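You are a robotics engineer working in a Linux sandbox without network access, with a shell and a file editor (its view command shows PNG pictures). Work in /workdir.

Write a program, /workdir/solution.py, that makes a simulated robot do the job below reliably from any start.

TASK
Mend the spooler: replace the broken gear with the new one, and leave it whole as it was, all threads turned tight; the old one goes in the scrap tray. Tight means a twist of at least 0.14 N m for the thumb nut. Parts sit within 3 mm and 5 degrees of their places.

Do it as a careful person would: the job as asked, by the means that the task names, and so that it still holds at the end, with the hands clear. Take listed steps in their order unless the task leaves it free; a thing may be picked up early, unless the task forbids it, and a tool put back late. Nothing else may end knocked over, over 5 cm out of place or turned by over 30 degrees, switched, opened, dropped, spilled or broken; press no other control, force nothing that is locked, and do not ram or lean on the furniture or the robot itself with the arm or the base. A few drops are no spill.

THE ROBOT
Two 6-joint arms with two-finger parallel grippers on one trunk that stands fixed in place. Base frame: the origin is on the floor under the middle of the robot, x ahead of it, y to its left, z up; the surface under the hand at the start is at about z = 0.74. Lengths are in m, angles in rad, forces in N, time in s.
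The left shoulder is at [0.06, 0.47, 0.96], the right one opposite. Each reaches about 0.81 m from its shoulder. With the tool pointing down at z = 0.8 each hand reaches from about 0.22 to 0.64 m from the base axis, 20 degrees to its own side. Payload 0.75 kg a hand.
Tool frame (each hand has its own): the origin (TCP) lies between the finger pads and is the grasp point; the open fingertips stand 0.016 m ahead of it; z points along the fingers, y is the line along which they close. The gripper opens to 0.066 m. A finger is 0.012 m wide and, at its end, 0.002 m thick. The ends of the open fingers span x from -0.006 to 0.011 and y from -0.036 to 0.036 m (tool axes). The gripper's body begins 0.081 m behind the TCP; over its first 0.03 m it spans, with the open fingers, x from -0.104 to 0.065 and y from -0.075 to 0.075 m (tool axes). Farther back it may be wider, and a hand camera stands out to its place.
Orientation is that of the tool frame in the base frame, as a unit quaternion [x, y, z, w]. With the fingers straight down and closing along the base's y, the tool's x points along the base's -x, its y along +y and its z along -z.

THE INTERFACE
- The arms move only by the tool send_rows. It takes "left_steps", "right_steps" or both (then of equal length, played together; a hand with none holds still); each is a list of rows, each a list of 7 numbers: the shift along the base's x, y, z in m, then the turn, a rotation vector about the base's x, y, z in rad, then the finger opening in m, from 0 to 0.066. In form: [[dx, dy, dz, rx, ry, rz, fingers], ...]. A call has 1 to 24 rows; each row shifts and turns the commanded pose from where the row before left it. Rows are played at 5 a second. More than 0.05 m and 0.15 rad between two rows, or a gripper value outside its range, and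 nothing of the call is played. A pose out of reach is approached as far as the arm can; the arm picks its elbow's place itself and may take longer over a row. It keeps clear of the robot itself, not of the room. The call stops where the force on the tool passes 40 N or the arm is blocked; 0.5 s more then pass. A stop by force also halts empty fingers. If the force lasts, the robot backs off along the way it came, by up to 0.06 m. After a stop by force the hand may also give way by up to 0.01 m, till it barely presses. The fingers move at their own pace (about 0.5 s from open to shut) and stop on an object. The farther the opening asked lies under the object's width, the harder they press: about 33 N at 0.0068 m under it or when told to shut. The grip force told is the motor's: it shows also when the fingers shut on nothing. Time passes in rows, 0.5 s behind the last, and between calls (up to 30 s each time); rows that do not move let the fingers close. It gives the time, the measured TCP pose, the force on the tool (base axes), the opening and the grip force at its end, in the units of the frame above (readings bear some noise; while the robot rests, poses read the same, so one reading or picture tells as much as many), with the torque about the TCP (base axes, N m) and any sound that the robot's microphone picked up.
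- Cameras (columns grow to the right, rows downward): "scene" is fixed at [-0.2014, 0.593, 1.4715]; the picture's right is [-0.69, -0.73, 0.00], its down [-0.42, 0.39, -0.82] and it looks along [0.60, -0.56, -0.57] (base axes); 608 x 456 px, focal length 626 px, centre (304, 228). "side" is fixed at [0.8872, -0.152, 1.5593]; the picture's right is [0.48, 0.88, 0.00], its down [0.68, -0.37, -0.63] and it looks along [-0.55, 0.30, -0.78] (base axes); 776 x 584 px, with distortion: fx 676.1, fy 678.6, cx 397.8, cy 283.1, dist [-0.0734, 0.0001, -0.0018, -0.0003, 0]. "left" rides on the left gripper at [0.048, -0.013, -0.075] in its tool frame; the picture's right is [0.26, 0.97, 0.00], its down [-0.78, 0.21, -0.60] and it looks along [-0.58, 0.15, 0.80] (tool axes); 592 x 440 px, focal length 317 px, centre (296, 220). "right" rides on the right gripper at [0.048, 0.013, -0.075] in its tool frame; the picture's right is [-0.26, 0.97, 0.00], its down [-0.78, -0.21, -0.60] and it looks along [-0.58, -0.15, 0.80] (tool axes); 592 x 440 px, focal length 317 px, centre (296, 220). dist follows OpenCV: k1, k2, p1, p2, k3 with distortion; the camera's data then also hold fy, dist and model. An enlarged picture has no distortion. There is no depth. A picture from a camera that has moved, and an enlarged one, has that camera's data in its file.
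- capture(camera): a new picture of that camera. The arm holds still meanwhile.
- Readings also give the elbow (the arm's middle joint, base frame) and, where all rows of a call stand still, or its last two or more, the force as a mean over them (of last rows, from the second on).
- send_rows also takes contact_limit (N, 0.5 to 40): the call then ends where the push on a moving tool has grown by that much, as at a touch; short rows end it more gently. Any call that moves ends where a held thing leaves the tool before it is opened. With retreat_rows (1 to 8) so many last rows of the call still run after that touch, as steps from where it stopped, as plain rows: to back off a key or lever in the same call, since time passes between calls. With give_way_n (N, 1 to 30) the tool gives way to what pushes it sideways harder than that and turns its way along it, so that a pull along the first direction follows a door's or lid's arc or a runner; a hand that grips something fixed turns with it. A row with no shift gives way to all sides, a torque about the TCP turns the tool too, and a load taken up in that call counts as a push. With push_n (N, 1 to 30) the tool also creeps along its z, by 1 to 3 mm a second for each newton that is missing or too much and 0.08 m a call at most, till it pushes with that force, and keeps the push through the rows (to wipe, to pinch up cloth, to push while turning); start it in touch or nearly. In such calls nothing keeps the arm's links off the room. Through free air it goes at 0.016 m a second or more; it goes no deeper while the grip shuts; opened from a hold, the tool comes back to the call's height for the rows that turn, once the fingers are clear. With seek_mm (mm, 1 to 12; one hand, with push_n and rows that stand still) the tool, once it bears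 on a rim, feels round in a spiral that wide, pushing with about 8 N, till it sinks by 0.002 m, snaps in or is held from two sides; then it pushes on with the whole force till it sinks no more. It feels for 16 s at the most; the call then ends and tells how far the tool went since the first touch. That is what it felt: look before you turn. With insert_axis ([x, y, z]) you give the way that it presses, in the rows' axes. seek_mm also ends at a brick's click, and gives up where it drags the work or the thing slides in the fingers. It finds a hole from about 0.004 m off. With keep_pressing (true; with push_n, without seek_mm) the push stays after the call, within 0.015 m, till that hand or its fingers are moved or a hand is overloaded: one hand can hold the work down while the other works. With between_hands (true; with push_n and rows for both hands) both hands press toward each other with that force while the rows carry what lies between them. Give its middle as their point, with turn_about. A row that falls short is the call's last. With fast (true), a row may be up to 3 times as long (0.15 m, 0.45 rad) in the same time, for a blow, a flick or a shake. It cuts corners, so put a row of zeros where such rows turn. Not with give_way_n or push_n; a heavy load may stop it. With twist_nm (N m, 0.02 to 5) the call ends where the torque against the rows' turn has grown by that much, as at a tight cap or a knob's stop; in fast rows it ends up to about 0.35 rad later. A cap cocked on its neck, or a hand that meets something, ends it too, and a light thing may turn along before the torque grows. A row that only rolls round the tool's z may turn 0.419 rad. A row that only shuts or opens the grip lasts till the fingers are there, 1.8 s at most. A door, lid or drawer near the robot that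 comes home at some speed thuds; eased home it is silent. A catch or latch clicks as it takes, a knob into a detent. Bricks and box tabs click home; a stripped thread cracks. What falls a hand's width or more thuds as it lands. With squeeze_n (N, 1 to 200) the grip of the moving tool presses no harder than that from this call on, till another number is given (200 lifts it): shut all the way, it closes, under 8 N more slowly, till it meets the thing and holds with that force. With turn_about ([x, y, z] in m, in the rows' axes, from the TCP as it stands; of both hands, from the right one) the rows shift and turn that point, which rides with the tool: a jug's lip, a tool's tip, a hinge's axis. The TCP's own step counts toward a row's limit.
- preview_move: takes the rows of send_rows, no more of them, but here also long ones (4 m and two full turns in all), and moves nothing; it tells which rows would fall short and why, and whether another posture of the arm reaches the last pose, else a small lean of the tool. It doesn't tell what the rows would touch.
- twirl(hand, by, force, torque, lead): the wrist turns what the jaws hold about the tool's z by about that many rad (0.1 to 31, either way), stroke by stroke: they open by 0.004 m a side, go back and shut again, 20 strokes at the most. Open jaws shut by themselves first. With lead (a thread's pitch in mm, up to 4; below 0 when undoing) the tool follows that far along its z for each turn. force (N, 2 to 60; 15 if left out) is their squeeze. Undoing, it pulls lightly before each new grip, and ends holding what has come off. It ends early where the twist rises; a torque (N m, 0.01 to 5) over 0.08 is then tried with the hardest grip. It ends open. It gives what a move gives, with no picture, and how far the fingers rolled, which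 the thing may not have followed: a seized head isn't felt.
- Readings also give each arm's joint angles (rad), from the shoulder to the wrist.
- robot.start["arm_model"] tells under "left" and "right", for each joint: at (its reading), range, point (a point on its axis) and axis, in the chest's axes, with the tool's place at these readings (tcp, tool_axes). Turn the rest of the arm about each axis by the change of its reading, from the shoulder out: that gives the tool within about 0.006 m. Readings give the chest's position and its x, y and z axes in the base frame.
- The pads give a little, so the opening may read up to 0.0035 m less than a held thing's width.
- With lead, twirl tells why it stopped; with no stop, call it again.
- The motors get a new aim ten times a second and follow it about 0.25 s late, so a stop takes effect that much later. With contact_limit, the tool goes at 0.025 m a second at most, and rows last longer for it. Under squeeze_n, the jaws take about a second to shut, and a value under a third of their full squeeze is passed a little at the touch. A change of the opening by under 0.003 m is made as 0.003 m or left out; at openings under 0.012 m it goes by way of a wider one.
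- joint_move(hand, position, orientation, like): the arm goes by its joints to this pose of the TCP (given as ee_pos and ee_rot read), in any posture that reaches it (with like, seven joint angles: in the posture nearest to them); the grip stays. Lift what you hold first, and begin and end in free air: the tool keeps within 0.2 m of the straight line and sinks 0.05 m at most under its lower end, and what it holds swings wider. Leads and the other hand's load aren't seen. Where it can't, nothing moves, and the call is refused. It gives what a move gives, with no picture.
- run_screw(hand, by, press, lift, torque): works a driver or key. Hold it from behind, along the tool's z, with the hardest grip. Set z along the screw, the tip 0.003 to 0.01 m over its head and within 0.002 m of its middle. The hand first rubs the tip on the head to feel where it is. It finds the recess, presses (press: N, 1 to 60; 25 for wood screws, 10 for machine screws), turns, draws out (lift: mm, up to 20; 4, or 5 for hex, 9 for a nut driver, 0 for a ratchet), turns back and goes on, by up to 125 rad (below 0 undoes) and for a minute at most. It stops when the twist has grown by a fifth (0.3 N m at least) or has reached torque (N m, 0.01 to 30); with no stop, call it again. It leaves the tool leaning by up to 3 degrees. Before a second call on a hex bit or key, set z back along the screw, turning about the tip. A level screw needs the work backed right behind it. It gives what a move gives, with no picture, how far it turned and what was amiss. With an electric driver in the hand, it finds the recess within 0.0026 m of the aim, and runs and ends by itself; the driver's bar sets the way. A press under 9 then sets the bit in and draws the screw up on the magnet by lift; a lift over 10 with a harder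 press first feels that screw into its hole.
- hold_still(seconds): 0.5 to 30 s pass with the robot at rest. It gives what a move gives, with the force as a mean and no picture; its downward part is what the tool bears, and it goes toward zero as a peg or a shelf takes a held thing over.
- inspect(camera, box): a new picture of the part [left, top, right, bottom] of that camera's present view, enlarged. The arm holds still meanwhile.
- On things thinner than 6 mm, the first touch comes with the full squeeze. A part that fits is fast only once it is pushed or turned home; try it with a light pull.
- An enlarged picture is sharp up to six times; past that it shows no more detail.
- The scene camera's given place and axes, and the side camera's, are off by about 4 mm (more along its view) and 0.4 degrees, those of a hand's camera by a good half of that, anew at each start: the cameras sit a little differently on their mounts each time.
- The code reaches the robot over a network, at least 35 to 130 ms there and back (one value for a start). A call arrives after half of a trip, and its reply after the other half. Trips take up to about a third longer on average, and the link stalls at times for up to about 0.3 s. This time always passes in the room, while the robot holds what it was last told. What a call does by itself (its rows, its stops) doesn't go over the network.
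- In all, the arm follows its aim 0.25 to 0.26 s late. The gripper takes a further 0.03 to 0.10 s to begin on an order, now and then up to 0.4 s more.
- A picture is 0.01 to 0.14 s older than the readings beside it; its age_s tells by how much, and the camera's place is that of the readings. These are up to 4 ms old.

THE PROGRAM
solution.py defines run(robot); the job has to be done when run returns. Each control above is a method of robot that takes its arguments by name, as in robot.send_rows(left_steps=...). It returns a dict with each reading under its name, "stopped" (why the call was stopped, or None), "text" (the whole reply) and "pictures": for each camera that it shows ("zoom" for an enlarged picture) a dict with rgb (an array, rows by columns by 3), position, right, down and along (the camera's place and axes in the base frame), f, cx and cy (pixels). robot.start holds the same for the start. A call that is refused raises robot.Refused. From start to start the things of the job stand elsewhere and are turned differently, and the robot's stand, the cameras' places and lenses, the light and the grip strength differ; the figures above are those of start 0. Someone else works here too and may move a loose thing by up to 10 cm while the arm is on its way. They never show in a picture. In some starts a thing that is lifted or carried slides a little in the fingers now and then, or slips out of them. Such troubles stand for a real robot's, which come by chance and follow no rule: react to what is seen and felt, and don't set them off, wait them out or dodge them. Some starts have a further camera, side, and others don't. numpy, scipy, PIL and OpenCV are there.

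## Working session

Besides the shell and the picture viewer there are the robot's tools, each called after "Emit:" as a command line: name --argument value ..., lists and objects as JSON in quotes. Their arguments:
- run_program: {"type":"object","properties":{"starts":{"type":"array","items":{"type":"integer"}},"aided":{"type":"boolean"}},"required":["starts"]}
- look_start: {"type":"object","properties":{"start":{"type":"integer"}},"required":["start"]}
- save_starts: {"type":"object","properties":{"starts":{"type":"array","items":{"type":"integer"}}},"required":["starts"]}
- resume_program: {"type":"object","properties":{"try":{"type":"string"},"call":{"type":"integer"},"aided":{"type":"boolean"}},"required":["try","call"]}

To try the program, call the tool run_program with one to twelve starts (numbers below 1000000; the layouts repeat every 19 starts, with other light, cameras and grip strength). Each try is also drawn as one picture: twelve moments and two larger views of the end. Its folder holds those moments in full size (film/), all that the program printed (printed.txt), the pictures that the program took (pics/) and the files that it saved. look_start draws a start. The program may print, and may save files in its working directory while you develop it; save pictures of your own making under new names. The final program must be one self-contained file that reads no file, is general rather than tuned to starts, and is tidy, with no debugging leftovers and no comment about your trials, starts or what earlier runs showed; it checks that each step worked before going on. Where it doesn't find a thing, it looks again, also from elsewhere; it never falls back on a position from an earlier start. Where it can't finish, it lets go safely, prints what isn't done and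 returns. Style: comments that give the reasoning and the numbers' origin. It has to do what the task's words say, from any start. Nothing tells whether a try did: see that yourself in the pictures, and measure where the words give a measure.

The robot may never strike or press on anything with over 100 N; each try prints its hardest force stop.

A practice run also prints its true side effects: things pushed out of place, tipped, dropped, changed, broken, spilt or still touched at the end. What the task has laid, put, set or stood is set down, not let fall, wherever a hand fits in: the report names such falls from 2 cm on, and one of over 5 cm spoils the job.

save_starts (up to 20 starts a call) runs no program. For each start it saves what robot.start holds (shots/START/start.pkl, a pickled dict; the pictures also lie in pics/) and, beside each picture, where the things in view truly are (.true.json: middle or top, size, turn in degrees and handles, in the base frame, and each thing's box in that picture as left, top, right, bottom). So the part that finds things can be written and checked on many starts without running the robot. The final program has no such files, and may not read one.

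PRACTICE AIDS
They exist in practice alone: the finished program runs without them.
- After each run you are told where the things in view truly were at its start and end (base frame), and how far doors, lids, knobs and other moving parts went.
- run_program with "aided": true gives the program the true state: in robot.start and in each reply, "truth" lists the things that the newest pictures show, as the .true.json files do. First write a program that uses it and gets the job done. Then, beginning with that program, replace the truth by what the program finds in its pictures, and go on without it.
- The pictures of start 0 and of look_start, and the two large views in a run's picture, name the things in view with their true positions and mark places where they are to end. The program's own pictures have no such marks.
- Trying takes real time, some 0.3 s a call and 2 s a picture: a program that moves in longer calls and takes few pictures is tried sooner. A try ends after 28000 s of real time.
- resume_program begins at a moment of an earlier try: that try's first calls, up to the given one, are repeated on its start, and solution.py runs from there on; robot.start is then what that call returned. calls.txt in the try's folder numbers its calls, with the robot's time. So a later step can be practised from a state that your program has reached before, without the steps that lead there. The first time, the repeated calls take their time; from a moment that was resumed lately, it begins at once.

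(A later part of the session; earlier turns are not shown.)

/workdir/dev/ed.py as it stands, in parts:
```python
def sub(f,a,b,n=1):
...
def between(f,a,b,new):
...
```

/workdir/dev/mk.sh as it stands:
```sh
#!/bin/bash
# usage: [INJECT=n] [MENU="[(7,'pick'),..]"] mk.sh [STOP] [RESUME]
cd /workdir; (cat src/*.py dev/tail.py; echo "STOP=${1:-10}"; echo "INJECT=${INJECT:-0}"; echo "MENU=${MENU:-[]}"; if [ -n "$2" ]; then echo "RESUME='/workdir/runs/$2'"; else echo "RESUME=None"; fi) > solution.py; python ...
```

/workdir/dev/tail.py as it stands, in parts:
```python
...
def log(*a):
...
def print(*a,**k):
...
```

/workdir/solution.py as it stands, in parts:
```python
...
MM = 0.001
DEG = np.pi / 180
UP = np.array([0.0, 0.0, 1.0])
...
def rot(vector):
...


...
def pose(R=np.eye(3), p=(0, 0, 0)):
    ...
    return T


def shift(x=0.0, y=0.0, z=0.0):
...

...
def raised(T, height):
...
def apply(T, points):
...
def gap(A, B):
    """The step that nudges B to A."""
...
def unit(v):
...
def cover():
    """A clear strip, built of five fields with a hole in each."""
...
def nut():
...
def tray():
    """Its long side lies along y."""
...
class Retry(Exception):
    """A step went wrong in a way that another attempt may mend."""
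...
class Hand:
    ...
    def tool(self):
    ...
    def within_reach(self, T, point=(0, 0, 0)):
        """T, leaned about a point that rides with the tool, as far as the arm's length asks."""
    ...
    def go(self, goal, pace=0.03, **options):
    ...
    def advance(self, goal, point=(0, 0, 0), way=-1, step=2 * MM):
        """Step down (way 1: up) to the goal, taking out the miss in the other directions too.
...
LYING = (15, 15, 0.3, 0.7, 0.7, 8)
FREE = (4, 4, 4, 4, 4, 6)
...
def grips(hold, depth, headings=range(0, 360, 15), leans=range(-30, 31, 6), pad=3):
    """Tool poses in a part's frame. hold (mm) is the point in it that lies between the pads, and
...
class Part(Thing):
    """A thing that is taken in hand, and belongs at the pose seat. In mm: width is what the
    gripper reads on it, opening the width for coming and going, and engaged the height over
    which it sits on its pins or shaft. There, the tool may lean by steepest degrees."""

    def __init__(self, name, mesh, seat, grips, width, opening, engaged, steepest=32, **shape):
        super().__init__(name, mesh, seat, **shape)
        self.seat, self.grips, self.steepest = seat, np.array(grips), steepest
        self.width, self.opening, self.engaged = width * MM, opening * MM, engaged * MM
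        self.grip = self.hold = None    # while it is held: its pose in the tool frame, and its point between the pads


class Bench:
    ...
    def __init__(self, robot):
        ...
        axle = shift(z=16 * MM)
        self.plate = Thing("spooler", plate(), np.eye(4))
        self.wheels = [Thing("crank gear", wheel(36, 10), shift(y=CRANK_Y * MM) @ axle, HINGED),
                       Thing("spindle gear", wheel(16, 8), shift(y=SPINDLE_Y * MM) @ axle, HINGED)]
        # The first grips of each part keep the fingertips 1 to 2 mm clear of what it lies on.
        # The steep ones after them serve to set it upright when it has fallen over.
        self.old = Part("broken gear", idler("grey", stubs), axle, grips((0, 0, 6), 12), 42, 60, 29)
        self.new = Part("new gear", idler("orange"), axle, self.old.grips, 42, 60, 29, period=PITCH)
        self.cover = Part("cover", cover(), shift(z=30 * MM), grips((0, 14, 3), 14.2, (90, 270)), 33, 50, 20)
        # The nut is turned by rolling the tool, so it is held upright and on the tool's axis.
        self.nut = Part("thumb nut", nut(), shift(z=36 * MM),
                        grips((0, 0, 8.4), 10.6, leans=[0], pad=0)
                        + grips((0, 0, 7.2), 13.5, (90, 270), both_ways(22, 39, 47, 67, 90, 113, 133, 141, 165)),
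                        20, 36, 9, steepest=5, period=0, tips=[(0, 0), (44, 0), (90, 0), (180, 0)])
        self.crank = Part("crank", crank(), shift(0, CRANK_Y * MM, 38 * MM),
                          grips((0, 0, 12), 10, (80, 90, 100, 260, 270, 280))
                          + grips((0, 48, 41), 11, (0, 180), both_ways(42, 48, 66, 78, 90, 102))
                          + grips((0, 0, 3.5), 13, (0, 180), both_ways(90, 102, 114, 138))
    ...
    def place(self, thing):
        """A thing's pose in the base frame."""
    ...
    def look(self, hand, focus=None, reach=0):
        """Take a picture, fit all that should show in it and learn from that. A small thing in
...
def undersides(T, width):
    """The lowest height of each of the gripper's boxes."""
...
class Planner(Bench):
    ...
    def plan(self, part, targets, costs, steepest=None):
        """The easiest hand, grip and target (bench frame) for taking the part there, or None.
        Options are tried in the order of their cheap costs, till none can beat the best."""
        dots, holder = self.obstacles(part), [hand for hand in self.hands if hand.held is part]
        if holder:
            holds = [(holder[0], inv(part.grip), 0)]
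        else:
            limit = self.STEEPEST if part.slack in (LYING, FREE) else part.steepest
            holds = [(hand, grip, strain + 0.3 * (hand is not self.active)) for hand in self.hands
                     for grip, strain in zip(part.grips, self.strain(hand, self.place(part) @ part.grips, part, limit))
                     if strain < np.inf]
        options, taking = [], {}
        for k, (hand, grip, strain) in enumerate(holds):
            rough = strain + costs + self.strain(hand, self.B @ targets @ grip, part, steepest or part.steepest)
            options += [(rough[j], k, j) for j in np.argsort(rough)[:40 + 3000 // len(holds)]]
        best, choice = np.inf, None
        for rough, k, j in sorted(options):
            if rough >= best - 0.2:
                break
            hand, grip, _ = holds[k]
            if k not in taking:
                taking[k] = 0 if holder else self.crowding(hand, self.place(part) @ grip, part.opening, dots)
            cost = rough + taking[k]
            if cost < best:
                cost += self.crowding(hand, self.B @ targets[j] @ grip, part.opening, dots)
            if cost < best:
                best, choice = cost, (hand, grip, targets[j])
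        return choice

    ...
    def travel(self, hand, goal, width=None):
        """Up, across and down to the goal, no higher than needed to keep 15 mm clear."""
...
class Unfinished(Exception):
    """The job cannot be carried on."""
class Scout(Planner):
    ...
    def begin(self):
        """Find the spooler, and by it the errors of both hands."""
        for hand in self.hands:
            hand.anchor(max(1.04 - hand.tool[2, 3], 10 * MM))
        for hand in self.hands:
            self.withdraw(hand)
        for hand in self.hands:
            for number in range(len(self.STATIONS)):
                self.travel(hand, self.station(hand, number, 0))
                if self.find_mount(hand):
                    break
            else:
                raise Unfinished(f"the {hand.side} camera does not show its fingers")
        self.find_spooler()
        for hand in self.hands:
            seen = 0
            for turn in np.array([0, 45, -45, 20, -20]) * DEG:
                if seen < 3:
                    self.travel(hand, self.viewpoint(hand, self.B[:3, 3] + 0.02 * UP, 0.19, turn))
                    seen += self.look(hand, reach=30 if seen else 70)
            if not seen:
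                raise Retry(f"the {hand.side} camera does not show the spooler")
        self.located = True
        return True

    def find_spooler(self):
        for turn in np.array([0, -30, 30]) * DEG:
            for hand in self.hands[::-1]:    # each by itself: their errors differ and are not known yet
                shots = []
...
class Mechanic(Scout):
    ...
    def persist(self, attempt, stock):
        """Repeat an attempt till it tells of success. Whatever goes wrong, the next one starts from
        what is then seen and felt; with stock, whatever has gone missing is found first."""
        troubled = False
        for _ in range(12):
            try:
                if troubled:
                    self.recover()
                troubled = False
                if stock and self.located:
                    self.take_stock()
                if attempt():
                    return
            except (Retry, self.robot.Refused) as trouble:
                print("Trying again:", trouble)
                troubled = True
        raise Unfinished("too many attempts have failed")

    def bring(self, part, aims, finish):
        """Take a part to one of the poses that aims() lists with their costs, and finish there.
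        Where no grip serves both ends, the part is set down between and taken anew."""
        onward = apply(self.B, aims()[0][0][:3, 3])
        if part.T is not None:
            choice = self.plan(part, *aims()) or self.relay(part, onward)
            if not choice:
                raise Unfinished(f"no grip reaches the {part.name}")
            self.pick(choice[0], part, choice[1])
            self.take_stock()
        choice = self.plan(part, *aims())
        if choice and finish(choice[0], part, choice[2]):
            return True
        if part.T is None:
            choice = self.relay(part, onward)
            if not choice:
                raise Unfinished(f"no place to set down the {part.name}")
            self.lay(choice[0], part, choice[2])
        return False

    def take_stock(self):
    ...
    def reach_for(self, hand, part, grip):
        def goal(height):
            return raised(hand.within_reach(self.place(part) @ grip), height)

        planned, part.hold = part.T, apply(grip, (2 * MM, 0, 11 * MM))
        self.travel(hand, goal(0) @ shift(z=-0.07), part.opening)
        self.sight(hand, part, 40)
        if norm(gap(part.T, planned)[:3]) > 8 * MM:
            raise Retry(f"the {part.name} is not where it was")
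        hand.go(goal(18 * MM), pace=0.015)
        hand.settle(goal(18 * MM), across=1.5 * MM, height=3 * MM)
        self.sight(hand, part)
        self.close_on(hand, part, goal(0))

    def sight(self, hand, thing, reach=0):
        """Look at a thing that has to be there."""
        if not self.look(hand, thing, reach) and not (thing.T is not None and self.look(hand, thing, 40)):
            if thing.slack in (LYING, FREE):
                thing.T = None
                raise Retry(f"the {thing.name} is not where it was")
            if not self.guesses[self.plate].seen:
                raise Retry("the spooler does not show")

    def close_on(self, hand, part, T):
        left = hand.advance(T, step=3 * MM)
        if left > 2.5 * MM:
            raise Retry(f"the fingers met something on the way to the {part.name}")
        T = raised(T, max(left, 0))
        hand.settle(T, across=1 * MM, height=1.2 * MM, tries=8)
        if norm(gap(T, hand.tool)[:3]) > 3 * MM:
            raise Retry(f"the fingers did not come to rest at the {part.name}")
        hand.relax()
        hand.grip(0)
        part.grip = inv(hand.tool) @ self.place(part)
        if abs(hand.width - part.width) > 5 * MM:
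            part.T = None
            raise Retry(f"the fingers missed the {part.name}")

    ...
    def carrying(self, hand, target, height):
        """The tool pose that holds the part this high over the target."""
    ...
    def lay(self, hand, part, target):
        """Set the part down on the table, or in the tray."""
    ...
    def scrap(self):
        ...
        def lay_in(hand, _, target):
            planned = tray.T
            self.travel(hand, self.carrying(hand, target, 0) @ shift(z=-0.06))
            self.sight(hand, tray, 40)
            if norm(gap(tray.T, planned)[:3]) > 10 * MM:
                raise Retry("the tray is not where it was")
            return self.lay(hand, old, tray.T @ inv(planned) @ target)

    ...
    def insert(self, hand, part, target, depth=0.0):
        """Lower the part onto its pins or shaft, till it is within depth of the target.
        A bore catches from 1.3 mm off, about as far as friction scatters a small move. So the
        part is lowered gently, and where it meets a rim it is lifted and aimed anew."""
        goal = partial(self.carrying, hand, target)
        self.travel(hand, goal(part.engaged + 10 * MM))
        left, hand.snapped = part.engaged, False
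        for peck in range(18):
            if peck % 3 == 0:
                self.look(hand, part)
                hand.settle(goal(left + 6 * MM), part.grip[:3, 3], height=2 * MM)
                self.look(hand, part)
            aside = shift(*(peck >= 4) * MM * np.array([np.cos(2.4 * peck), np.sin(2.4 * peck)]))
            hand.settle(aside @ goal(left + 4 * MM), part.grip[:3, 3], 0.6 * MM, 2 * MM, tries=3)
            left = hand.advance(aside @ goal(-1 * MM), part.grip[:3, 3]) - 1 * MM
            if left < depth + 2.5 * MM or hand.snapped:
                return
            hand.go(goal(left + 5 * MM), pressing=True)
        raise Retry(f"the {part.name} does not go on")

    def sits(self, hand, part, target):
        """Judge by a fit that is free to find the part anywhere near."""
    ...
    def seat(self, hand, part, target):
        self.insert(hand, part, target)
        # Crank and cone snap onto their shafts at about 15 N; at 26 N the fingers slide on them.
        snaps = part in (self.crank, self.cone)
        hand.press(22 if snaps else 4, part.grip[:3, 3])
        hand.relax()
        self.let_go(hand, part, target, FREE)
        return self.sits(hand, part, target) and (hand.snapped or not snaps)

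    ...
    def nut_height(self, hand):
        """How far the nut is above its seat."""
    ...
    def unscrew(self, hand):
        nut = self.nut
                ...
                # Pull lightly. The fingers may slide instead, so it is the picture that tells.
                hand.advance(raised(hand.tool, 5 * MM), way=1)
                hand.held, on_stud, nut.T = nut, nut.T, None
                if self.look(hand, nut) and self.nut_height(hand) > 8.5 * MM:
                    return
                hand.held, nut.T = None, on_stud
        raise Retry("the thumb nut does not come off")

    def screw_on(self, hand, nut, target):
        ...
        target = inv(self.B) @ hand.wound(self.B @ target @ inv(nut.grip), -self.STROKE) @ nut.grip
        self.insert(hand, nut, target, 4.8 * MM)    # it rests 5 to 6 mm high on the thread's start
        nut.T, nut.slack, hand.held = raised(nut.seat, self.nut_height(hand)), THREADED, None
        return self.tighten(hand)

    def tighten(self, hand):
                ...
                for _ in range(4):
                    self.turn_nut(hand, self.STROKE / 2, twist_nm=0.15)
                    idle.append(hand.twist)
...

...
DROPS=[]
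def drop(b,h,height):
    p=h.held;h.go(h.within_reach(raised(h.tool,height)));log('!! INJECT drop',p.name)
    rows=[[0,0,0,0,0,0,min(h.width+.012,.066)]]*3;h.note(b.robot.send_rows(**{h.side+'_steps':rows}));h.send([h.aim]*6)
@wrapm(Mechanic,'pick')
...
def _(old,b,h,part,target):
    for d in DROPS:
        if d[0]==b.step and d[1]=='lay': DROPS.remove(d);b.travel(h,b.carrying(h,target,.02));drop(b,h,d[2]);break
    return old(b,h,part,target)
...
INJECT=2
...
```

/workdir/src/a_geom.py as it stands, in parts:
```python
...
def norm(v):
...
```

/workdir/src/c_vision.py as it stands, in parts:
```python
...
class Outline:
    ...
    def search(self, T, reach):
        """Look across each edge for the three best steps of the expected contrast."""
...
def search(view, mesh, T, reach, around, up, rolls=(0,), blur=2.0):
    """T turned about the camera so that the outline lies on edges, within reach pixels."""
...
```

```bash
cd /workdir && cat src/c_vision.py; cat dev/ed.py
```

```text
# ---------------------------------------------------------------- fitting a shape to a picture

# Brightness and two opponent colours; colour counts more, since shadows change brightness alone.
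OPPONENT = np.array([[0.25, 0.35, 0.15], [1.0, -1.0, 0.0], [0.0, -1.0, 1.0]]).T
# The clear cover may be darker or lighter than what is behind it, but it is always greener, by
# about 6 grey levels. These RGB weights give zero for white and for the table, lit or shaded.
GREENNESS = 3 * np.linalg.solve(OPPONENT, (-0.575, 1, -0.425))


class View:
    """One picture. Poses in it are given in the camera's axes (right, down, along)."""

    def __init__(self, picture, enlarged=1.0):
        self.rgb = picture["rgb"]
        self.blur = np.sqrt(enlarged)    # an edge's doubt in pixels, against a plain picture's
        self.f = picture["f"]
        self.centre = np.array([picture["cx"], picture["cy"]]) - 0.5
        self.size = np.array(self.rgb.shape[1::-1])
        axes = np.array([picture["right"], picture["down"], picture["along"]]).T
        self.camera = pose(Rotation.from_matrix(axes).as_matrix(), picture["position"])
        self.tones = self.rgb.astype(np.float32) @ OPPONENT.astype(np.float32)

    def project(self, points):
        return points[..., :2] / np.maximum(points[..., 2:], 1e-3) * self.f + self.centre

    def rays(self, pixels):
        flat = (np.asarray(pixels, float) - self.centre) / self.f
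        return np.concatenate([flat, np.ones_like(flat[..., :1])], -1)

    def holds(self, pixels, margin=0):
        return ((pixels > margin) & (pixels < self.size - 1 - margin)).all(-1)


def sample(image, pixels):
    pixels = pixels.astype(np.float32)
    return cv2.remap(image, pixels[..., 0], pixels[..., 1], cv2.INTER_LINEAR,
                     borderMode=cv2.BORDER_REPLICATE)


def cast(view, meshes, pixels, up):
    """Depth, expected RGB and mesh number of the nearest face at each pixel; behind all lies
    the table."""
    count, p = len(pixels), pixels.astype(np.float32)
    depth, owner = np.full(count, np.inf), np.full(count, -1)
    colour = np.tile(PAINT_RGB[PAINT_INDEX["table"]], (count, 1))
    for number in sorted(range(len(meshes) if count else 0), key=lambda k: not meshes[k].opaque):
        mesh = meshes[number]
        faces = np.flatnonzero(mesh.fronts & (mesh.quads[..., 2].min(1) > 2 * MM))
        corners = view.project(mesh.quads[faces]).astype(np.float32)
        low, high = corners.min(1), corners.max(1)
        near = ((high >= p.min(0)) & (low <= p.max(0))).all(1)
        if not near.any():
            continue
        faces, corners, low, high = faces[near], corners[near], low[near], high[near]
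        some = np.flatnonzero(((p >= low.min(0)) & (p <= high.max(0))).all(1))
        x, y = p[some, :1], p[some, 1:]
        i, j = np.nonzero((x >= low[:, 0]) & (x <= high[:, 0]) & (y >= low[:, 1]) & (y <= high[:, 1]))
        i = some[i]
        a = corners[j] - p[i, None]
        b = np.roll(a, -1, axis=1)
        inside = (a[..., 0] * b[..., 1] - a[..., 1] * b[..., 0] <= 1e-3).all(1)
        i, j = i[inside], faces[j[inside]]
        reach = ((mesh.normals[j] * mesh.quads[j, 0]).sum(1)
                 / np.minimum((mesh.normals[j] * view.rays(pixels[i])).sum(1), -1e-9))
        order = np.argsort(-reach)
        order = order[reach[order] < depth[i[order]]]
        i, j = i[order], j[order]
        if mesh.opaque:    # upright faces get about half the light of level ones; white stays bright
            shade = np.where(mesh.paint[j] == PAINT_INDEX["white"], 0.06, 0.38)
            light = 1 - shade * (1 - np.clip(mesh.normals[j] @ up, -0.5, 1))
            depth[i], owner[i] = reach[order], number
            colour[i] = PAINT_RGB[mesh.paint[j]] * light[:, None]
        else:              # the cover lets through about half of the light, and adds some green
            colour[i] = 0.45 * colour[i] + (38, 54, 52)
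    return depth, colour, owner


class Outline:
    """Points on the edges of a mesh that show in a view, each with the edge's direction and the
    contrast expected across it. around lists the other meshes in view; up is the world's up."""

    def __init__(self, view, mesh, T, around, up):
        self.view, self.glass = view, not mesh.opaque
        body = mesh.moved(T)
        front = body.fronts[body.sides]
        drawn = (front[:, 0] != front[:, 1]) | (front[:, 0] & body.sharp)
        edge = np.flatnonzero(drawn & (body.edges[..., 2].min(1) > 10 * MM))
        ends = view.project(body.edges[edge])
        near = ((ends.max(1) > 0) & (ends.min(1) < view.size)).all(1)
        edge, length = edge[near], norm(ends[near, 1] - ends[near, 0])
        run = np.r_[0, np.cumsum(length)]
        marks = np.arange(0.5, run[-1], max(2.0 * view.blur, run[-1] / 1200))
        k = np.searchsorted(run, marks) - 1
        self.edge, self.part = edge[k], (marks - run[k]) / length[k]
        self.along = mesh.edges[self.edge, 1] - mesh.edges[self.edge, 0]
        self.points = mesh.edges[self.edge, 0] + self.part[:, None] * self.along
        self.contrast = np.zeros_like(self.points)
        self.keep(view.holds(self.placed(T)[1], 3))

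        seen, pixels, across = self.placed(T)
        both = np.r_[pixels + 0.6 * across, pixels - 0.6 * across]
        depth, colour, owner = cast(view, [body, *around], both, up)
        step = np.subtract(*(colour @ OPPONENT).reshape(2, -1, 3))
        if self.glass:
            step = np.outer(step @ GREENNESS, unit(GREENNESS))
        self.contrast = unit(step) * (norm(GREENNESS) if self.glass else 1)
        nearer = depth.reshape(2, -1) < seen[:, 2] - 1.0 * MM - 2 * seen[:, 2] / view.f
        free = ~nearer.all(0) & ~(nearer & (owner.reshape(2, -1) > 0)).any(0)
        self.keep(free & (norm(step) > 14))

    def keep(self, which):
        for name in ("edge", "part", "along", "points", "contrast"):
            setattr(self, name, getattr(self, name)[which])

    def placed(self, T):
        """The points in the camera's axes, their pixels and the edge normals in the picture."""
        seen = apply(T, self.points)
        pixels = self.view.project(seen)
        tangent = unit(self.view.project(seen + 1e-3 * self.along @ T[:3, :3].T) - pixels)
        return seen, pixels, np.c_[-tangent[:, 1], tangent[:, 0]]

    def search(self, T, reach):
        """Look across each edge for the three best steps of the expected contrast."""
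        _, self.pixels, self.across = self.placed(T)
        offsets = np.arange(-reach - 2, reach + 2.1, 0.5)
        tangent = np.c_[self.across[:, 1], -self.across[:, 0]]
        lines = self.pixels[:, None] + offsets[:, None] * self.across[:, None]
        tones = sum(sample(self.view.tones, lines + s * tangent[:, None]) for s in (-1, 0, 1)) / 3
        tones = cv2.GaussianBlur(tones, (7, 1), 1.4)
        step = tones[:, 4:] - tones[:, :-4]
        score = (step * self.contrast[:, None]).sum(2)
        if self.glass:    # where it mirrors the ceiling it is bright instead of green
            score = np.maximum(score, 0.4 * step[..., 0] * np.sign(self.contrast @ GREENNESS)[:, None])
        else:
            score -= 0.4 * np.sqrt(np.maximum((step ** 2).sum(2) - score ** 2, 0))
        left, mid, right = score[:, :-2], score[:, 1:-1], score[:, 2:]
        peaks = np.where((mid > left) & (mid >= right) & (mid > 4), mid, 0)
        best = np.argsort(-peaks, axis=1)[:, :3]
        left, mid, right, peaks = (np.take_along_axis(v, best, 1) for v in (left, mid, right, peaks))
        fine = 0.25 * (right - left) / np.maximum(2 * mid - left - right, 1e-6)
        self.found = offsets[3:-3][best] + np.clip(fine, -0.25, 0.25)
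        self.strength = peaks ** 2 / (peaks ** 2 + 9.0 ** 2) * peaks / np.maximum(peaks[:, :1], 1e-6)

    def misses(self, T, spread):
        """For each point: pixels to the edge found, its weight, and how a nudge of T moves it."""
        seen = apply(T, self.points)
        moved = ((self.view.project(seen) - self.pixels) * self.across).sum(1)
        miss = self.found - moved[:, None]
        weight = self.strength / (1 + (miss / spread) ** 2) ** 2
        total = weight.sum(1)
        flat = (self.across * seen[:, :2]).sum(1) / seen[:, 2]
        pull = np.c_[self.across, -flat] * self.view.f / seen[:, 2:]
        return ((weight * miss).sum(1) / np.maximum(total, 1e-9), np.minimum(total, 1),
                np.c_[pull, np.cross(seen - T[:3, 3], pull)])

    def best_shift(self, T, reach, blur):
        """The shift in pixels that lays most of the outline on edges, and how well it then fits."""
        _, pixels, across = self.placed(T)
        tones = cv2.GaussianBlur(self.view.tones, (0, 0), blur)
        slopes = np.dstack([cv2.Sobel(tones, -1, 1, 0), cv2.Sobel(tones, -1, 0, 1)]) * blur / 4
        slopes = np.pad(slopes, ((reach, reach), (reach, reach), (0, 0)))
        wanted = np.c_[self.contrast * across[:, :1], self.contrast * across[:, 1:]]
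        stride, votes = max(1, int(blur)), 0
        chosen = np.flatnonzero(self.view.holds(pixels))[::max(1, len(pixels) // 300)]
        for (x, y), w in zip(np.rint(pixels[chosen]).astype(int), wanted[chosen].astype(np.float32)):
            patch = slopes[y:y + 2 * reach + 1:stride, x:x + 2 * reach + 1:stride]
            votes = votes + np.clip(patch @ w / 25, -0.3, 1)
        if not len(chosen):
            return np.zeros(2), 0.0
        row, column = np.unravel_index(np.argmax(votes), votes.shape)
        return np.array([column, row]) * stride - reach, votes.max() / len(chosen)


class Guess:
    """A mesh at a pose in the camera's axes, where it is expected with the information matrix
    doubt. A guess that rides is expected to move along with the first guess of its fit.
    The fit leaves here the pose and its covariance, the number of outline points that should show
    (shown), that of those on edges (count), their share (support) and the verdict (seen)."""

    def __init__(self, mesh, T, doubt, rides=False, start=None):
        self.mesh, self.prior, self.doubt, self.rides = mesh, T, doubt, rides
        self.T = T if start is None else start
        self.outlines, self.traced = [], None

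    def trace(self, views, around, up):
        self.traced = self.T
        outlines = [Outline(view, self.mesh, self.T, around, up) for view in views]
        self.outlines = [outline for outline in outlines if len(outline.points) > 5]

    def stale(self):
        return self.traced is None or abs(gap(self.T, self.traced) / np.repeat([MM, DEG], 3)).max() > 1


def lever(arm):
    """How a nudge about one point shows at another, arm away from it."""
    matrix = np.eye(6)
    matrix[:3, 3:] = np.cross(arm, np.eye(3))
    return matrix


def fit(views, guesses, around, up, reaches=(6, 3, 2)):
    """Move the guesses till their outlines lie on the edges of the views, which share one camera
    pose. reaches tells for each round how many pixels away an edge is sought."""
    first, size = guesses[0], 6 * len(guesses)
    for reach in reaches:
        solids = [(guess, guess.mesh.moved(guess.T)) for guess in guesses]
        for guess in guesses:
            if guess.stale():
                guess.trace(views, around + [m for g, m in solids if g is not guess], up)
            for outline in guess.outlines:
                outline.search(guess.T, np.ceil(reach * outline.view.blur) + 1)
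        for spread in np.geomspace(reach, max(reach / 3, 1.0), 5):
            information, pull = np.zeros((size, size)), np.zeros(size)
            for k, guess in enumerate(guesses):
                own, J, prior = slice(6 * k, 6 * k + 6), np.eye(6, size, 6 * k), guess.prior
                if guess.rides:
                    prior = first.T @ inv(first.prior) @ prior
                    J[:, :6] = -lever(prior[:3, 3] - first.T[:3, 3])
                information += J.T @ guess.doubt @ J
                pull += J.T @ guess.doubt @ gap(prior, guess.T)
                for outline in guess.outlines:
                    miss, weight, J = outline.misses(guess.T, spread * outline.view.blur)
                    # Neighbouring points err alike, so each counts as if good to about 2 pixels.
                    weight = weight / (2 * spread * outline.view.blur) ** 2
                    information[own, own] += J.T @ (J * weight[:, None])
                    pull[own] += J.T @ (weight * miss)
            covariance = np.linalg.inv(information)
            for guess, step in zip(guesses, (covariance @ pull).reshape(-1, 6)):
                guess.T = nudged(guess.T, step)
    for k, guess in enumerate(guesses):
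        hits = np.concatenate([[0]] + [o.misses(guess.T, 1.5 * o.view.blur)[1] for o in guess.outlines])
        guess.support, guess.count, guess.shown = hits.mean(), hits.sum(), len(hits) - 1
        guess.seen = guess.support > 0.3 and guess.count > 25
        guess.covariance = covariance[6 * k:6 * k + 6, 6 * k:6 * k + 6]


def doubt_of(metres, radians, axes=np.eye(3)):
    """An information matrix from standard deviations along and about the given axes."""
    both = np.kron(np.eye(2), axes)
    spread = np.r_[np.broadcast_to(metres, 3), np.broadcast_to(radians, 3)]
    return both @ np.diag(spread ** -2.0) @ both.T


def search(view, mesh, T, reach, around, up, rolls=(0,), blur=2.0):
    """T turned about the camera so that the outline lies on edges, within reach pixels."""
    outline = Outline(view, mesh, T, around, up)
    if len(outline.points) < 20:
        return T
    middle = unit(apply(T, outline.points).mean(0))
    found = []
    for roll in rolls:
        rolled = pose(rot(middle * roll)) @ T
        offset, score = outline.best_shift(rolled, int(reach), blur)
        aim = unit(view.rays(view.project(middle) + offset))
        found.append((pose(swing(middle, aim)) @ rolled, score))
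    return max(found, key=lambda f: f[1])[0]


# ---------------------------------------------------------------- finding a thing by its colours

def chroma(rgb):
    """Hue and saturation as a vector, shortened for vivid colours, and a little of the brightness."""
    rgb = np.asarray(rgb, np.float32) + 4
    total = rgb.sum(-1)
    r, g, b = np.moveaxis(rgb, -1, 0) / total
    hue = np.stack([0.866 * (r - b), g - (r + b) / 2], -1)
    return np.concatenate([hue / np.sqrt(norm(hue) + 0.03)[..., None], 0.1 * np.log(total)[..., None]], -1)


def silhouette(view, meshes, margin):
    mask = np.zeros(view.rgb.shape[:2], np.uint8)
    for mesh in meshes:
        for corners in view.project(mesh.quads[mesh.fronts & (mesh.quads[..., 2].min(1) > 2 * MM)]):
            cv2.fillConvexPoly(mask, np.int32(np.clip(corners, -1e4, 1e4)), 1)
    return cv2.dilate(mask, np.ones((2 * margin + 1,) * 2)) > 0


def top_view(mesh):
    """Sample points of what shows from above, and of the table round it, with their colours."""
    lens = View({"rgb": np.zeros((1, 1, 3)), "f": 2000, "cx": 0.5, "cy": 0.5, "position": 2 * UP,
                 "right": (1, 0, 0), "down": (0, -1, 0), "along": -UP})    # a pixel is 1 mm
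    mesh = mesh.moved(inv(lens.camera))
    corners = lens.project(mesh.quads.reshape(-1, 3))
    pixels = np.stack(np.meshgrid(*map(np.arange, corners.min(0) - 15, corners.max(0) + 15, (3, 3))), -1)
    depth, colour, _ = cast(lens, [mesh], pixels.reshape(-1, 2), -UP)
    points = np.c_[pixels.reshape(-1, 2) * (MM, -MM), np.maximum(2 - depth, 0)]
    bare = (colour == PAINT_RGB[PAINT_INDEX["table"]]).all(1)
    away = 3 * cv2.distanceTransform(np.uint8(bare).reshape(pixels.shape[:2]), cv2.DIST_L2, 3).ravel()
    pick = np.random.default_rng(0).permutation
    on, off = pick(np.flatnonzero(~bare))[:160], pick(np.flatnonzero((away > 5) & (away < 14)))[:80]
    return points[on], colour[on], points[off]


class Chart:
    """Several pictures of the table, laid on a grid over it. Each shot is a view, the camera's
    pose and the meshes, in the camera's axes, that hide something in it."""

    CELL = 4 * MM
    GRID = np.stack(np.meshgrid(np.arange(0.1, 0.8, CELL), np.arange(-0.56, 0.56, CELL), indexing="ij"), -1)
    TABLE = chroma(PAINT_RGB[PAINT_INDEX["table"]])

    def __init__(self, shots, level):
        self.level, self.shots, self.layers = level, [], {}
        for view, camera, hiding in shots:
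            rgb = cv2.GaussianBlur(view.rgb, (3, 3), 0).astype(np.float32)
            shown = ~silhouette(view, hiding, 4)
            # White balance: most of what is bluish right before the robot is the table.
            near = (self.GRID[..., 0] < 0.6) & (abs(self.GRID[..., 1]) < 0.4)
            seen = sample(np.dstack([rgb, shown]), self.pixels(view, camera, 0))[near]
            inside = view.holds(self.pixels(view, camera, 0))[near]
            table = seen[inside & (seen[:, 3] > 0.9) & (seen[:, 2] > np.maximum(1.04 * seen[:, 0], 45)), :3]
            if len(table) > 100:
                rgb *= PAINT_RGB[PAINT_INDEX["table"]] / np.median(table, 0)
                shown &= rgb.max(2) > 35    # the robot is black
                self.shots.append((view, camera, hiding, np.dstack([chroma(rgb), shown]).astype(np.float32)))

    def pixels(self, view, camera, height):
        points = np.dstack([self.GRID, np.full(self.GRID.shape[:2], self.level + height)])
        return view.project(apply(inv(camera), points))

    def likeness(self, colour, height, spread):
        """For each cell: 1 where it has this chroma, 0 where it is spread off or does not show."""
        if height not in self.layers:
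            self.layers[height] = []
            for view, camera, _, image in self.shots:
                pixels = self.pixels(view, camera, height)
                layer = sample(image, pixels)
                # Steep views count most: less is hidden in them, and they are sharper.
                steep = (1 + (norm(self.GRID - camera[:2, 3]) / (camera[2, 3] - self.level)) ** 2) ** -2
                self.layers[height].append((layer[..., :3], (layer[..., 3] > 0.9) * view.holds(pixels) * steep))
        total, weight = np.zeros((2, *self.GRID.shape[:2]), np.float32)
        for layer, shown in self.layers[height]:
            total += shown * np.maximum(1 - norm(layer - colour) / spread, -0.5)
            weight += shown
        return total / np.maximum(weight, 0.02)

    def bare(self):
        return self.likeness(self.TABLE, 0, 0.2) > 0.3

    def scan(self, pattern, turns, allowed=True):
        """For each turn of a top view: its score and pose at the likeliest allowed place, the best
        first. The points round it should be bare table or, if it is raised, at least unlike it."""
        points, colours, around = pattern
        maps, terms, edge = {}, [], int(norm(around).max() / self.CELL) + 2
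        for point, colour in zip(points, colours):
            key = (*np.rint(colour / 12), round(point[2] / 0.006) * 0.006)
            if key not in maps:
                spread = max(norm(chroma(colour) - self.TABLE), 0.08)
                maps[key] = np.pad(self.likeness(chroma(colour), key[3], spread), edge) / len(points)
            terms.append(key)
        if around[0, 2] > 0:
            misfit = np.maximum(maps[max(terms, key=terms.count)] * len(points), 0)
        else:
            misfit = np.maximum(0.6 - np.pad(self.likeness(self.TABLE, 0, 0.2), edge), 0)
        maps["around"] = -0.5 * misfit / len(around)
        terms += ["around"] * len(around)
        found, (rows, columns) = [], self.GRID.shape[:2]
        for turn in turns:
            score = np.full((rows, columns), np.where(allowed, 0, -9), np.float32)
            steps = np.rint(apply(spin(z=turn), np.r_[points, around])[:, :2] / self.CELL).astype(int) + edge
            for key, (i, j) in zip(terms, steps):
                score += maps[key][i:i + rows, j:j + columns]
            found.append((score.max(), shift(*self.GRID.reshape(-1, 2)[score.argmax()], self.level) @ spin(z=turn)))
        return sorted(found, key=lambda f: -f[0])

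    def sharpness(self, mesh, T, reach):
        """How well the mesh's outline at about this pose lies on edges: 0 by chance, 0.3 if it is there."""
        scores, weights = [0], [10]
        for view, camera, hiding, _ in self.shots:
            S = inv(camera) @ T
            if view.holds(view.project(apply(S, (mesh.low + mesh.high) / 2))):
                outline = Outline(view, mesh, S, hiding, camera[2, :3])
                scores.append(outline.best_shift(S, reach, 1.5)[1] - 0.2)
                weights.append(len(outline.points))
        return np.average(scores, weights=weights)

    def find(self, mesh, turns, reach, height=0.0, allowed=True):
        """Colours propose poses at this height, and edges choose among the best of them.
        Gives a score and the pose."""
        pattern = top_view(mesh)
        pattern = pattern[0] + height * UP, pattern[1], pattern[2] + height * UP
        proposals = [(score, raised(T, height)) for score, T in self.scan(pattern, turns, allowed)[:12]]
        return max(((score + self.sharpness(mesh, T, reach), T) for score, T in proposals), key=lambda f: f[0])
def sub(f,a,b,n=1):
    s=open(f).read();assert s.count(a)>=1,(f,a);assert n==0 or s.count(a)==n,(f,a,s.count(a));open(f,'w').write(s.replace(a,b))
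def between(f,a,b,new):
    s=open(f).read();assert s.count(a)==1,(f,a,s.count(a));i=s.index(a);j=s.index(b,i) if b else len(s);open(f,'w').write(s[:i]+new+s[j:])
G0,M,C,D,A,F,G,H=['/workdir/src/%s.py'%n for n in 'a_geom b_mesh c_vision d_parts e_arm f_bench g_plan h_job'.split()];T='/workdir/dev/tail.py'
```

```bash
cd /workdir && grep -a "look . cover" runs/051_start22/log.txt | sed 's/dP \[[^]]*\]//' | cut -c1-220 | sed -n 1,16p; cat > /tmp/s.py <<'E'
import re,glob,collections,numpy as np
D=collections.defaultdict(list)
for f in glob.glob('/workdir/runs/05[01]_start*/log.txt')+glob.glob('/workdir/runs/049_start*/log.txt'):
    L=[l for l in open(f,errors='ignore') if 'settle' not in l]
    for a,b,c in zip(L,L[1:],L[2:]):
        m=re.match(r'\[\d+\] look . (\w+) OK',c)
        if m and 'travel' in b and 'inhand' not in c and '| d' in c:
            n=m[1];s=re.search(' '+n+r' ([\d.]+)/',c[c.index('dP'):]);d=np.array(re.findall(r'-?\d+\.\d*',c[c.index('| d'):]),float)
            if s: D[n].append((np.linalg.norm(d[:3]),float(s[1]),f.split('/')[3],c.split()[0]))
for n,v in D.items():
    a=np.array([x[:2] for x in v]);print(n,len(v),'d',np.percentile(a[:,0],[50,90,97,100]).round(1),'sup',np.percentile(a[:,1],[0,5,25,50]),[(round(x[0]),x[1],x[2][1:],x[3]) for x in v if x[0]>6])
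E
dev/py /tmp/s.py
```

```text
[321] look r cover OK 0.2s  plate 0.51/270 tray 0.63/85 old 0.18/50 cover 0.51/144 W1 0.56/361 W2 0.62/43 | d [-0.  -0.  -0.1  0.1  0.   0.1]
[323] look r cover OK 0.2s  plate 0.55/300 tray 0.49/68 old 0.16/39 cover 0.51/177 W1 0.61/326 W2 0.65/43 | d [-0.   0.1 -0.1  0.1  0.1  0.2]
[340] look r cover OK 1.9s  plate 0.58/276 old 0.06/13 W1 0.51/163 W2 0.59/46 cover 0.57/156 | d [-0.5 -0.2  1.3 -0.1 -0.3  0.3] inhand [ 1.2 -0.3 10.2]
[344] look r cover OK 2.0s  plate 0.35/15 tray 0.50/96 new 0.61/220 cover 0.64/286 | d [-0.5 -0.2 -0.8 -0.   0.5  0. ] inhand [ 0.7 -0.2  9.6]
[354] look r cover OK 1.6s  plate 0.56/67 tray 0.42/108 new 0.61/216 cover 0.55/213 W1 0.26/27 | d [-0.2 -0.3 -0.1  0.3  0.  -0.6]
[543] look r cover OK 1.3s  plate 0.62/108 tray 0.38/95 cover 0.54/176 nut 0.69/48 cone 0.48/43 W1 0.38/64 | d [-0.7 -0.2 -0.   0.1  0.  -0.2]
[546] look r cover OK 1.3s  plate 0.60/76 tray 0.49/82 cover 0.31/156 W1 0.26/38 | d [-4.5 23.7 -0.2 -0.2  0.1  0.1]
[560] look r cover OK 1.8s  tray 0.37/86 cover 0.38/167 | d [-2.7 -0.2  0.6  0.   0.2 -0.1] inhand [-0.4 -0.2 12.1]
[564] look r cover OK 2.0s  plate 0.56/284 new 0.57/319 W1 0.42/153 cover 0.44/139 | d [ 4.1 -0.4 -2.7 -0.2  3.8 -0.3] inhand [ 3.4 -0.4 10.4]
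[569] look r cover OK 1.8s  plate 0.60/280 new 0.56/303 W1 0.48/182 cover 0.40/127 | d [-0.6 -0.2  1.6  0.  -4.2  0.3] inhand [ 3.1 -0.3 10.9]
[608] look r cover OK 2.0s  plate 0.58/280 new 0.56/315 W1 0.46/137 W2 0.81/29 cover 0.38/146 | d [ -4.2  -0.1   2.1   0.  -13.4   0.6] inhand [ 0.3 -0.3  9.5]
[611] look r cover OK 2.0s  plate 0.63/341 new 0.55/343 W1 0.44/182 W2 0.72/123 cover 0.47/172 | d [ 0.1 -0.3  0.7  0.3  3.6 -0.4] inhand [-0.  -0.1 11.1]
[649] look r cover OK 2.2s  plate 0.59/315 new 0.51/311 W1 0.61/202 W2 0.68/138 cover 0.51/217 | d [ -1.8  -0.1   1.7   0.1 -14.   -0.1] inhand [ 0.3 -0.   9.5]
[655] look r cover OK 2.1s  plate 0.61/339 new 0.51/315 W1 0.60/258 W2 0.64/139 cover 0.48/195 | d [ 0.8 -0.   0.7  0.  -1.5  0. ] inhand [ 1.4 -0.   9.8]
[681] look r cover OK 2.0s  plate 0.60/337 new 0.53/323 W1 0.63/266 W2 0.68/142 cover 0.51/211 | d [ 0.2 -0.   0.2  0.1 -2.8  0.2] inhand [ 2.1 -0.   9.5]
[684] look r cover OK 2.1s  plate 0.60/343 new 0.53/326 W1 0.60/249 W2 0.67/125 cover 0.50/210 | d [-0.1 -0.1 -0.2  0.1  0.2  0. ] inhand [ 1.9 -0.   9.3]
cone 50 d [0.2 3.7 4.3 5.3] sup [0.3   0.3   0.51  0.555] []
crank 46 d [ 0.1  2.2  4.8 19.9] sup [0.34  0.475 0.64  0.68 ] [(20, 0.82, '51_start38', '[770]')]
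nut 73 d [0.2 1.  1.5 3.6] sup [0.36  0.456 0.5   0.55 ] []
cover 48 d [ 0.3  3.2  6.  13.5] sup [0.41   0.4435 0.5175 0.55  ] [(14, 0.6, '50_start37', '[503]'), (6, 0.42, '51_start22', '[822]')]
old 23 d [0.2 1.1 1.2 1.4] sup [0.31  0.321 0.34  0.38 ] []
tray 34 d [ 3.6  8.7 10.  11. ] sup [0.31 0.32 0.35 0.36] [(10, 0.47, '50_start22', '[66]'), (7, 0.34, '50_start36', '[365]'), (6, 0.36, '50_start29', '[64]'), (8, 0.47, '50_start24', '[64]'), (9, 0.41, '50_start34', '[66]'), (6, 0.4, '50_start23', '[62]'), (11, 0.4, '50_start30', '[66]'), (7, 0.37, '50_start28', '[64]'), (9, 0.41, '50_start35', '[422]')]
new 40 d [0.9 2.9 3.3 3.6] sup [0.54   0.5695 0.6175 0.665 ] []
```

```bash
cd /workdir && cat > /tmp/e.py <<'E'
from ed import *
sub(F,'''    which it sits on its pins or shaft. There, the tool may lean by steepest degrees."""

    def __init__(self, name, mesh, seat, grips, width, opening, engaged, steepest=32, **shape):
        super().__init__(name, mesh, seat, **shape)
        self.seat, self.grips, self.steepest = seat, np.array(grips), steepest
''','''    which it sits on its pins or shaft. There, the tool may lean by steepest degrees. The spare
    grips are for when something is in the way of the others."""

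    def __init__(self, name, mesh, seat, grips, width, opening, engaged, steepest=32, spare=(), **shape):
        super().__init__(name, mesh, seat, **shape)
        self.seat, self.grips, self.steepest = seat, np.array([*grips, *spare]), steepest
        self.grip_costs = np.repeat([0, 10], [len(grips), len(spare)])
''')
sub(F,'''        self.cover = Part("cover", cover(), shift(z=30 * MM), grips((0, 14, 3), 14.2, (90, 270)), 33, 50, 20)
''','''        self.cover = Part("cover", cover(), shift(z=30 * MM), grips((0, 14, 3), 14.2, (90, 270)), 33, 50, 20,
                          spare=[T for y in (-36, -11, 39, 64) for T in grips((0, y, 3), 14.2, (90, 270))])
''')
sub(G,'''            holds = [(hand, grip, strain + 0.3 * (hand is not self.active)) for hand in self.hands
                     for grip, strain in zip(part.grips, self.strain(hand, self.place(part) @ part.grips, part, limit))
                     if strain < np.inf]
''','''            poses = self.place(part) @ part.grips
            holds = [(hand, grip, strain + 0.3 * (hand is not self.active)) for hand in self.hands
                     for grip, strain in zip(part.grips, self.strain(hand, poses, part, limit) + part.grip_costs)
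                     if strain < np.inf]
''')
sub(H,'''                hand.advance(raised(hand.tool, 5 * MM), way=1)
                hand.held, on_stud, nut.T = nut, nut.T, None
                if self.look(hand, nut) and self.nut_height(hand) > 8.5 * MM:
                    return
''','''                risen = hand.advance(raised(hand.tool, 5 * MM), way=1) < 1.5 * MM
                hand.held, on_stud, nut.T = nut, nut.T, None
                seen = self.look(hand, nut)
                if (seen and self.nut_height(hand) > 8.5 * MM) or (risen and not seen):
                    return
''')
sub(H,'''        planned, part.hold = part.T, apply(grip, (2 * MM, 0, 11 * MM))
''','''        part.hold = apply(grip, (2 * MM, 0, 11 * MM))
''')
sub(H,'''        if norm(gap(part.T, planned)[:3]) > 8 * MM:
            raise Retry(f"the {part.name} is not where it was")
''','')
between(H,'    def sight(','    def close_on(','''    def sight(self, hand, thing, reach=0):
        """Look at a thing that has to be there. A loose one that is farther off than the hands'
        errors explain counts as lost, for a fit that goes far may catch on the wrong edges."""
        before = thing.T
        seen = self.look(hand, thing, reach) or (thing.T is not None and self.look(hand, thing, 40))
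        if thing.slack in (LYING, FREE):
            if not seen or norm(gap(thing.T, before)[:3]) > (15 if thing is self.tray else 8) * MM:
                thing.T = None
                raise Retry(f"the {thing.name} is not where it was")
        elif not seen and not self.guesses[self.plate].seen:
            raise Retry("the spooler does not show")

''')
sub(H,'''            if norm(gap(tray.T, planned)[:3]) > 10 * MM:
                raise Retry("the tray is not where it was")
''','')
sub(H,'''        if part.T is None:
            choice = self.relay(part, onward)
            if not choice:
                raise Unfinished(f"no place to set down the {part.name}")
            self.lay(choice[0], part, choice[2])
        return False
''','''        if self.active.held:
            relay = self.relay(part, onward)
            if not relay:
                raise Unfinished(f"no place to set down the {part.name}")
            self.lay(relay[0], part, relay[2])
            if choice:    # it would not go on: it may have been misjudged from the first, so seek it anew
                part.T = None
        return False
''')
sub(H,'''        """Lower the part onto its pins or shaft, till it is within depth of the target.
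''','''        """Lower the part onto its pins or shaft, and tell whether it got within depth of the target.
''')
sub(H,'for peck in range(18):','for peck in range(12):')
sub(H,'''                return
            hand.go(goal(left + 5 * MM), pressing=True)
        raise Retry(f"the {part.name} does not go on")
''','''                return True
            hand.go(goal(left + 5 * MM), pressing=True)
        hand.go(goal(part.engaged + 10 * MM), pace=4 * MM)
        return False
''')
sub(H,'''        self.insert(hand, part, target)
''','''        if not self.insert(hand, part, target):
            return False
''')
sub(H,'''        self.insert(hand, nut, target, 4.8 * MM)    # it rests 5 to 6 mm high on the thread's start
''','''        if not self.insert(hand, nut, target, 4.8 * MM):    # it rests 5 to 6 mm high on the thread's start
            return False
''')
sub(H,'for _ in range(12):\n            try:','for _ in range(20):\n            try:')
sub(H,'twist_nm=0.15','twist_nm=0.18')
sub(T,'''def drop(b,h,height):
    p=h.held;h.go(h.within_reach(raised(h.tool,height)));log('!! INJECT drop',p.name)
''','''def drop(b,h,height,tilt=0):
    p=h.held;h.go(h.within_reach(raised(h.tool,height)));log('!! INJECT drop',p.name,tilt)
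    if tilt:
        c=apply(h.tool@p.grip,p.middle);out=unit((c-h.shoulder)*[1,1,0]);R=shift(*c)@pose(rot(np.cross(out,UP)*tilt*DEG))@shift(*-c);T=R@h.tool
        T=raised(T,max(b.B[2,3]+.02-min(undersides(T,.066).min(),apply(T@p.grip,p.dots)[:,2].min()),0));h.go(raised(h.tool,.03));h.go(h.within_reach(T),rest=2)
''')
sub(T,"b.travel(h,b.carrying(h,target,.02));drop(b,h,d[2]);break","b.travel(h,b.carrying(h,target,.02));drop(b,h,d[2],TILT);break")
sub('/workdir/dev/mk.sh','echo "INJECT=${INJECT:-0}";','echo "INJECT=${INJECT:-0}"; echo "TILT=${TILT:-0}";')
E
dev/py /tmp/e.py && TILT=60 INJECT=3 MENU="[(0,'lay'),(1,'lay'),(2,'lay')]" dev/mk.sh && tail -5 solution.py
```

```text
STOP=10
INJECT=3
TILT=60
MENU=[(0,'lay'),(1,'lay'),(2,'lay')]
RESUME=None
```

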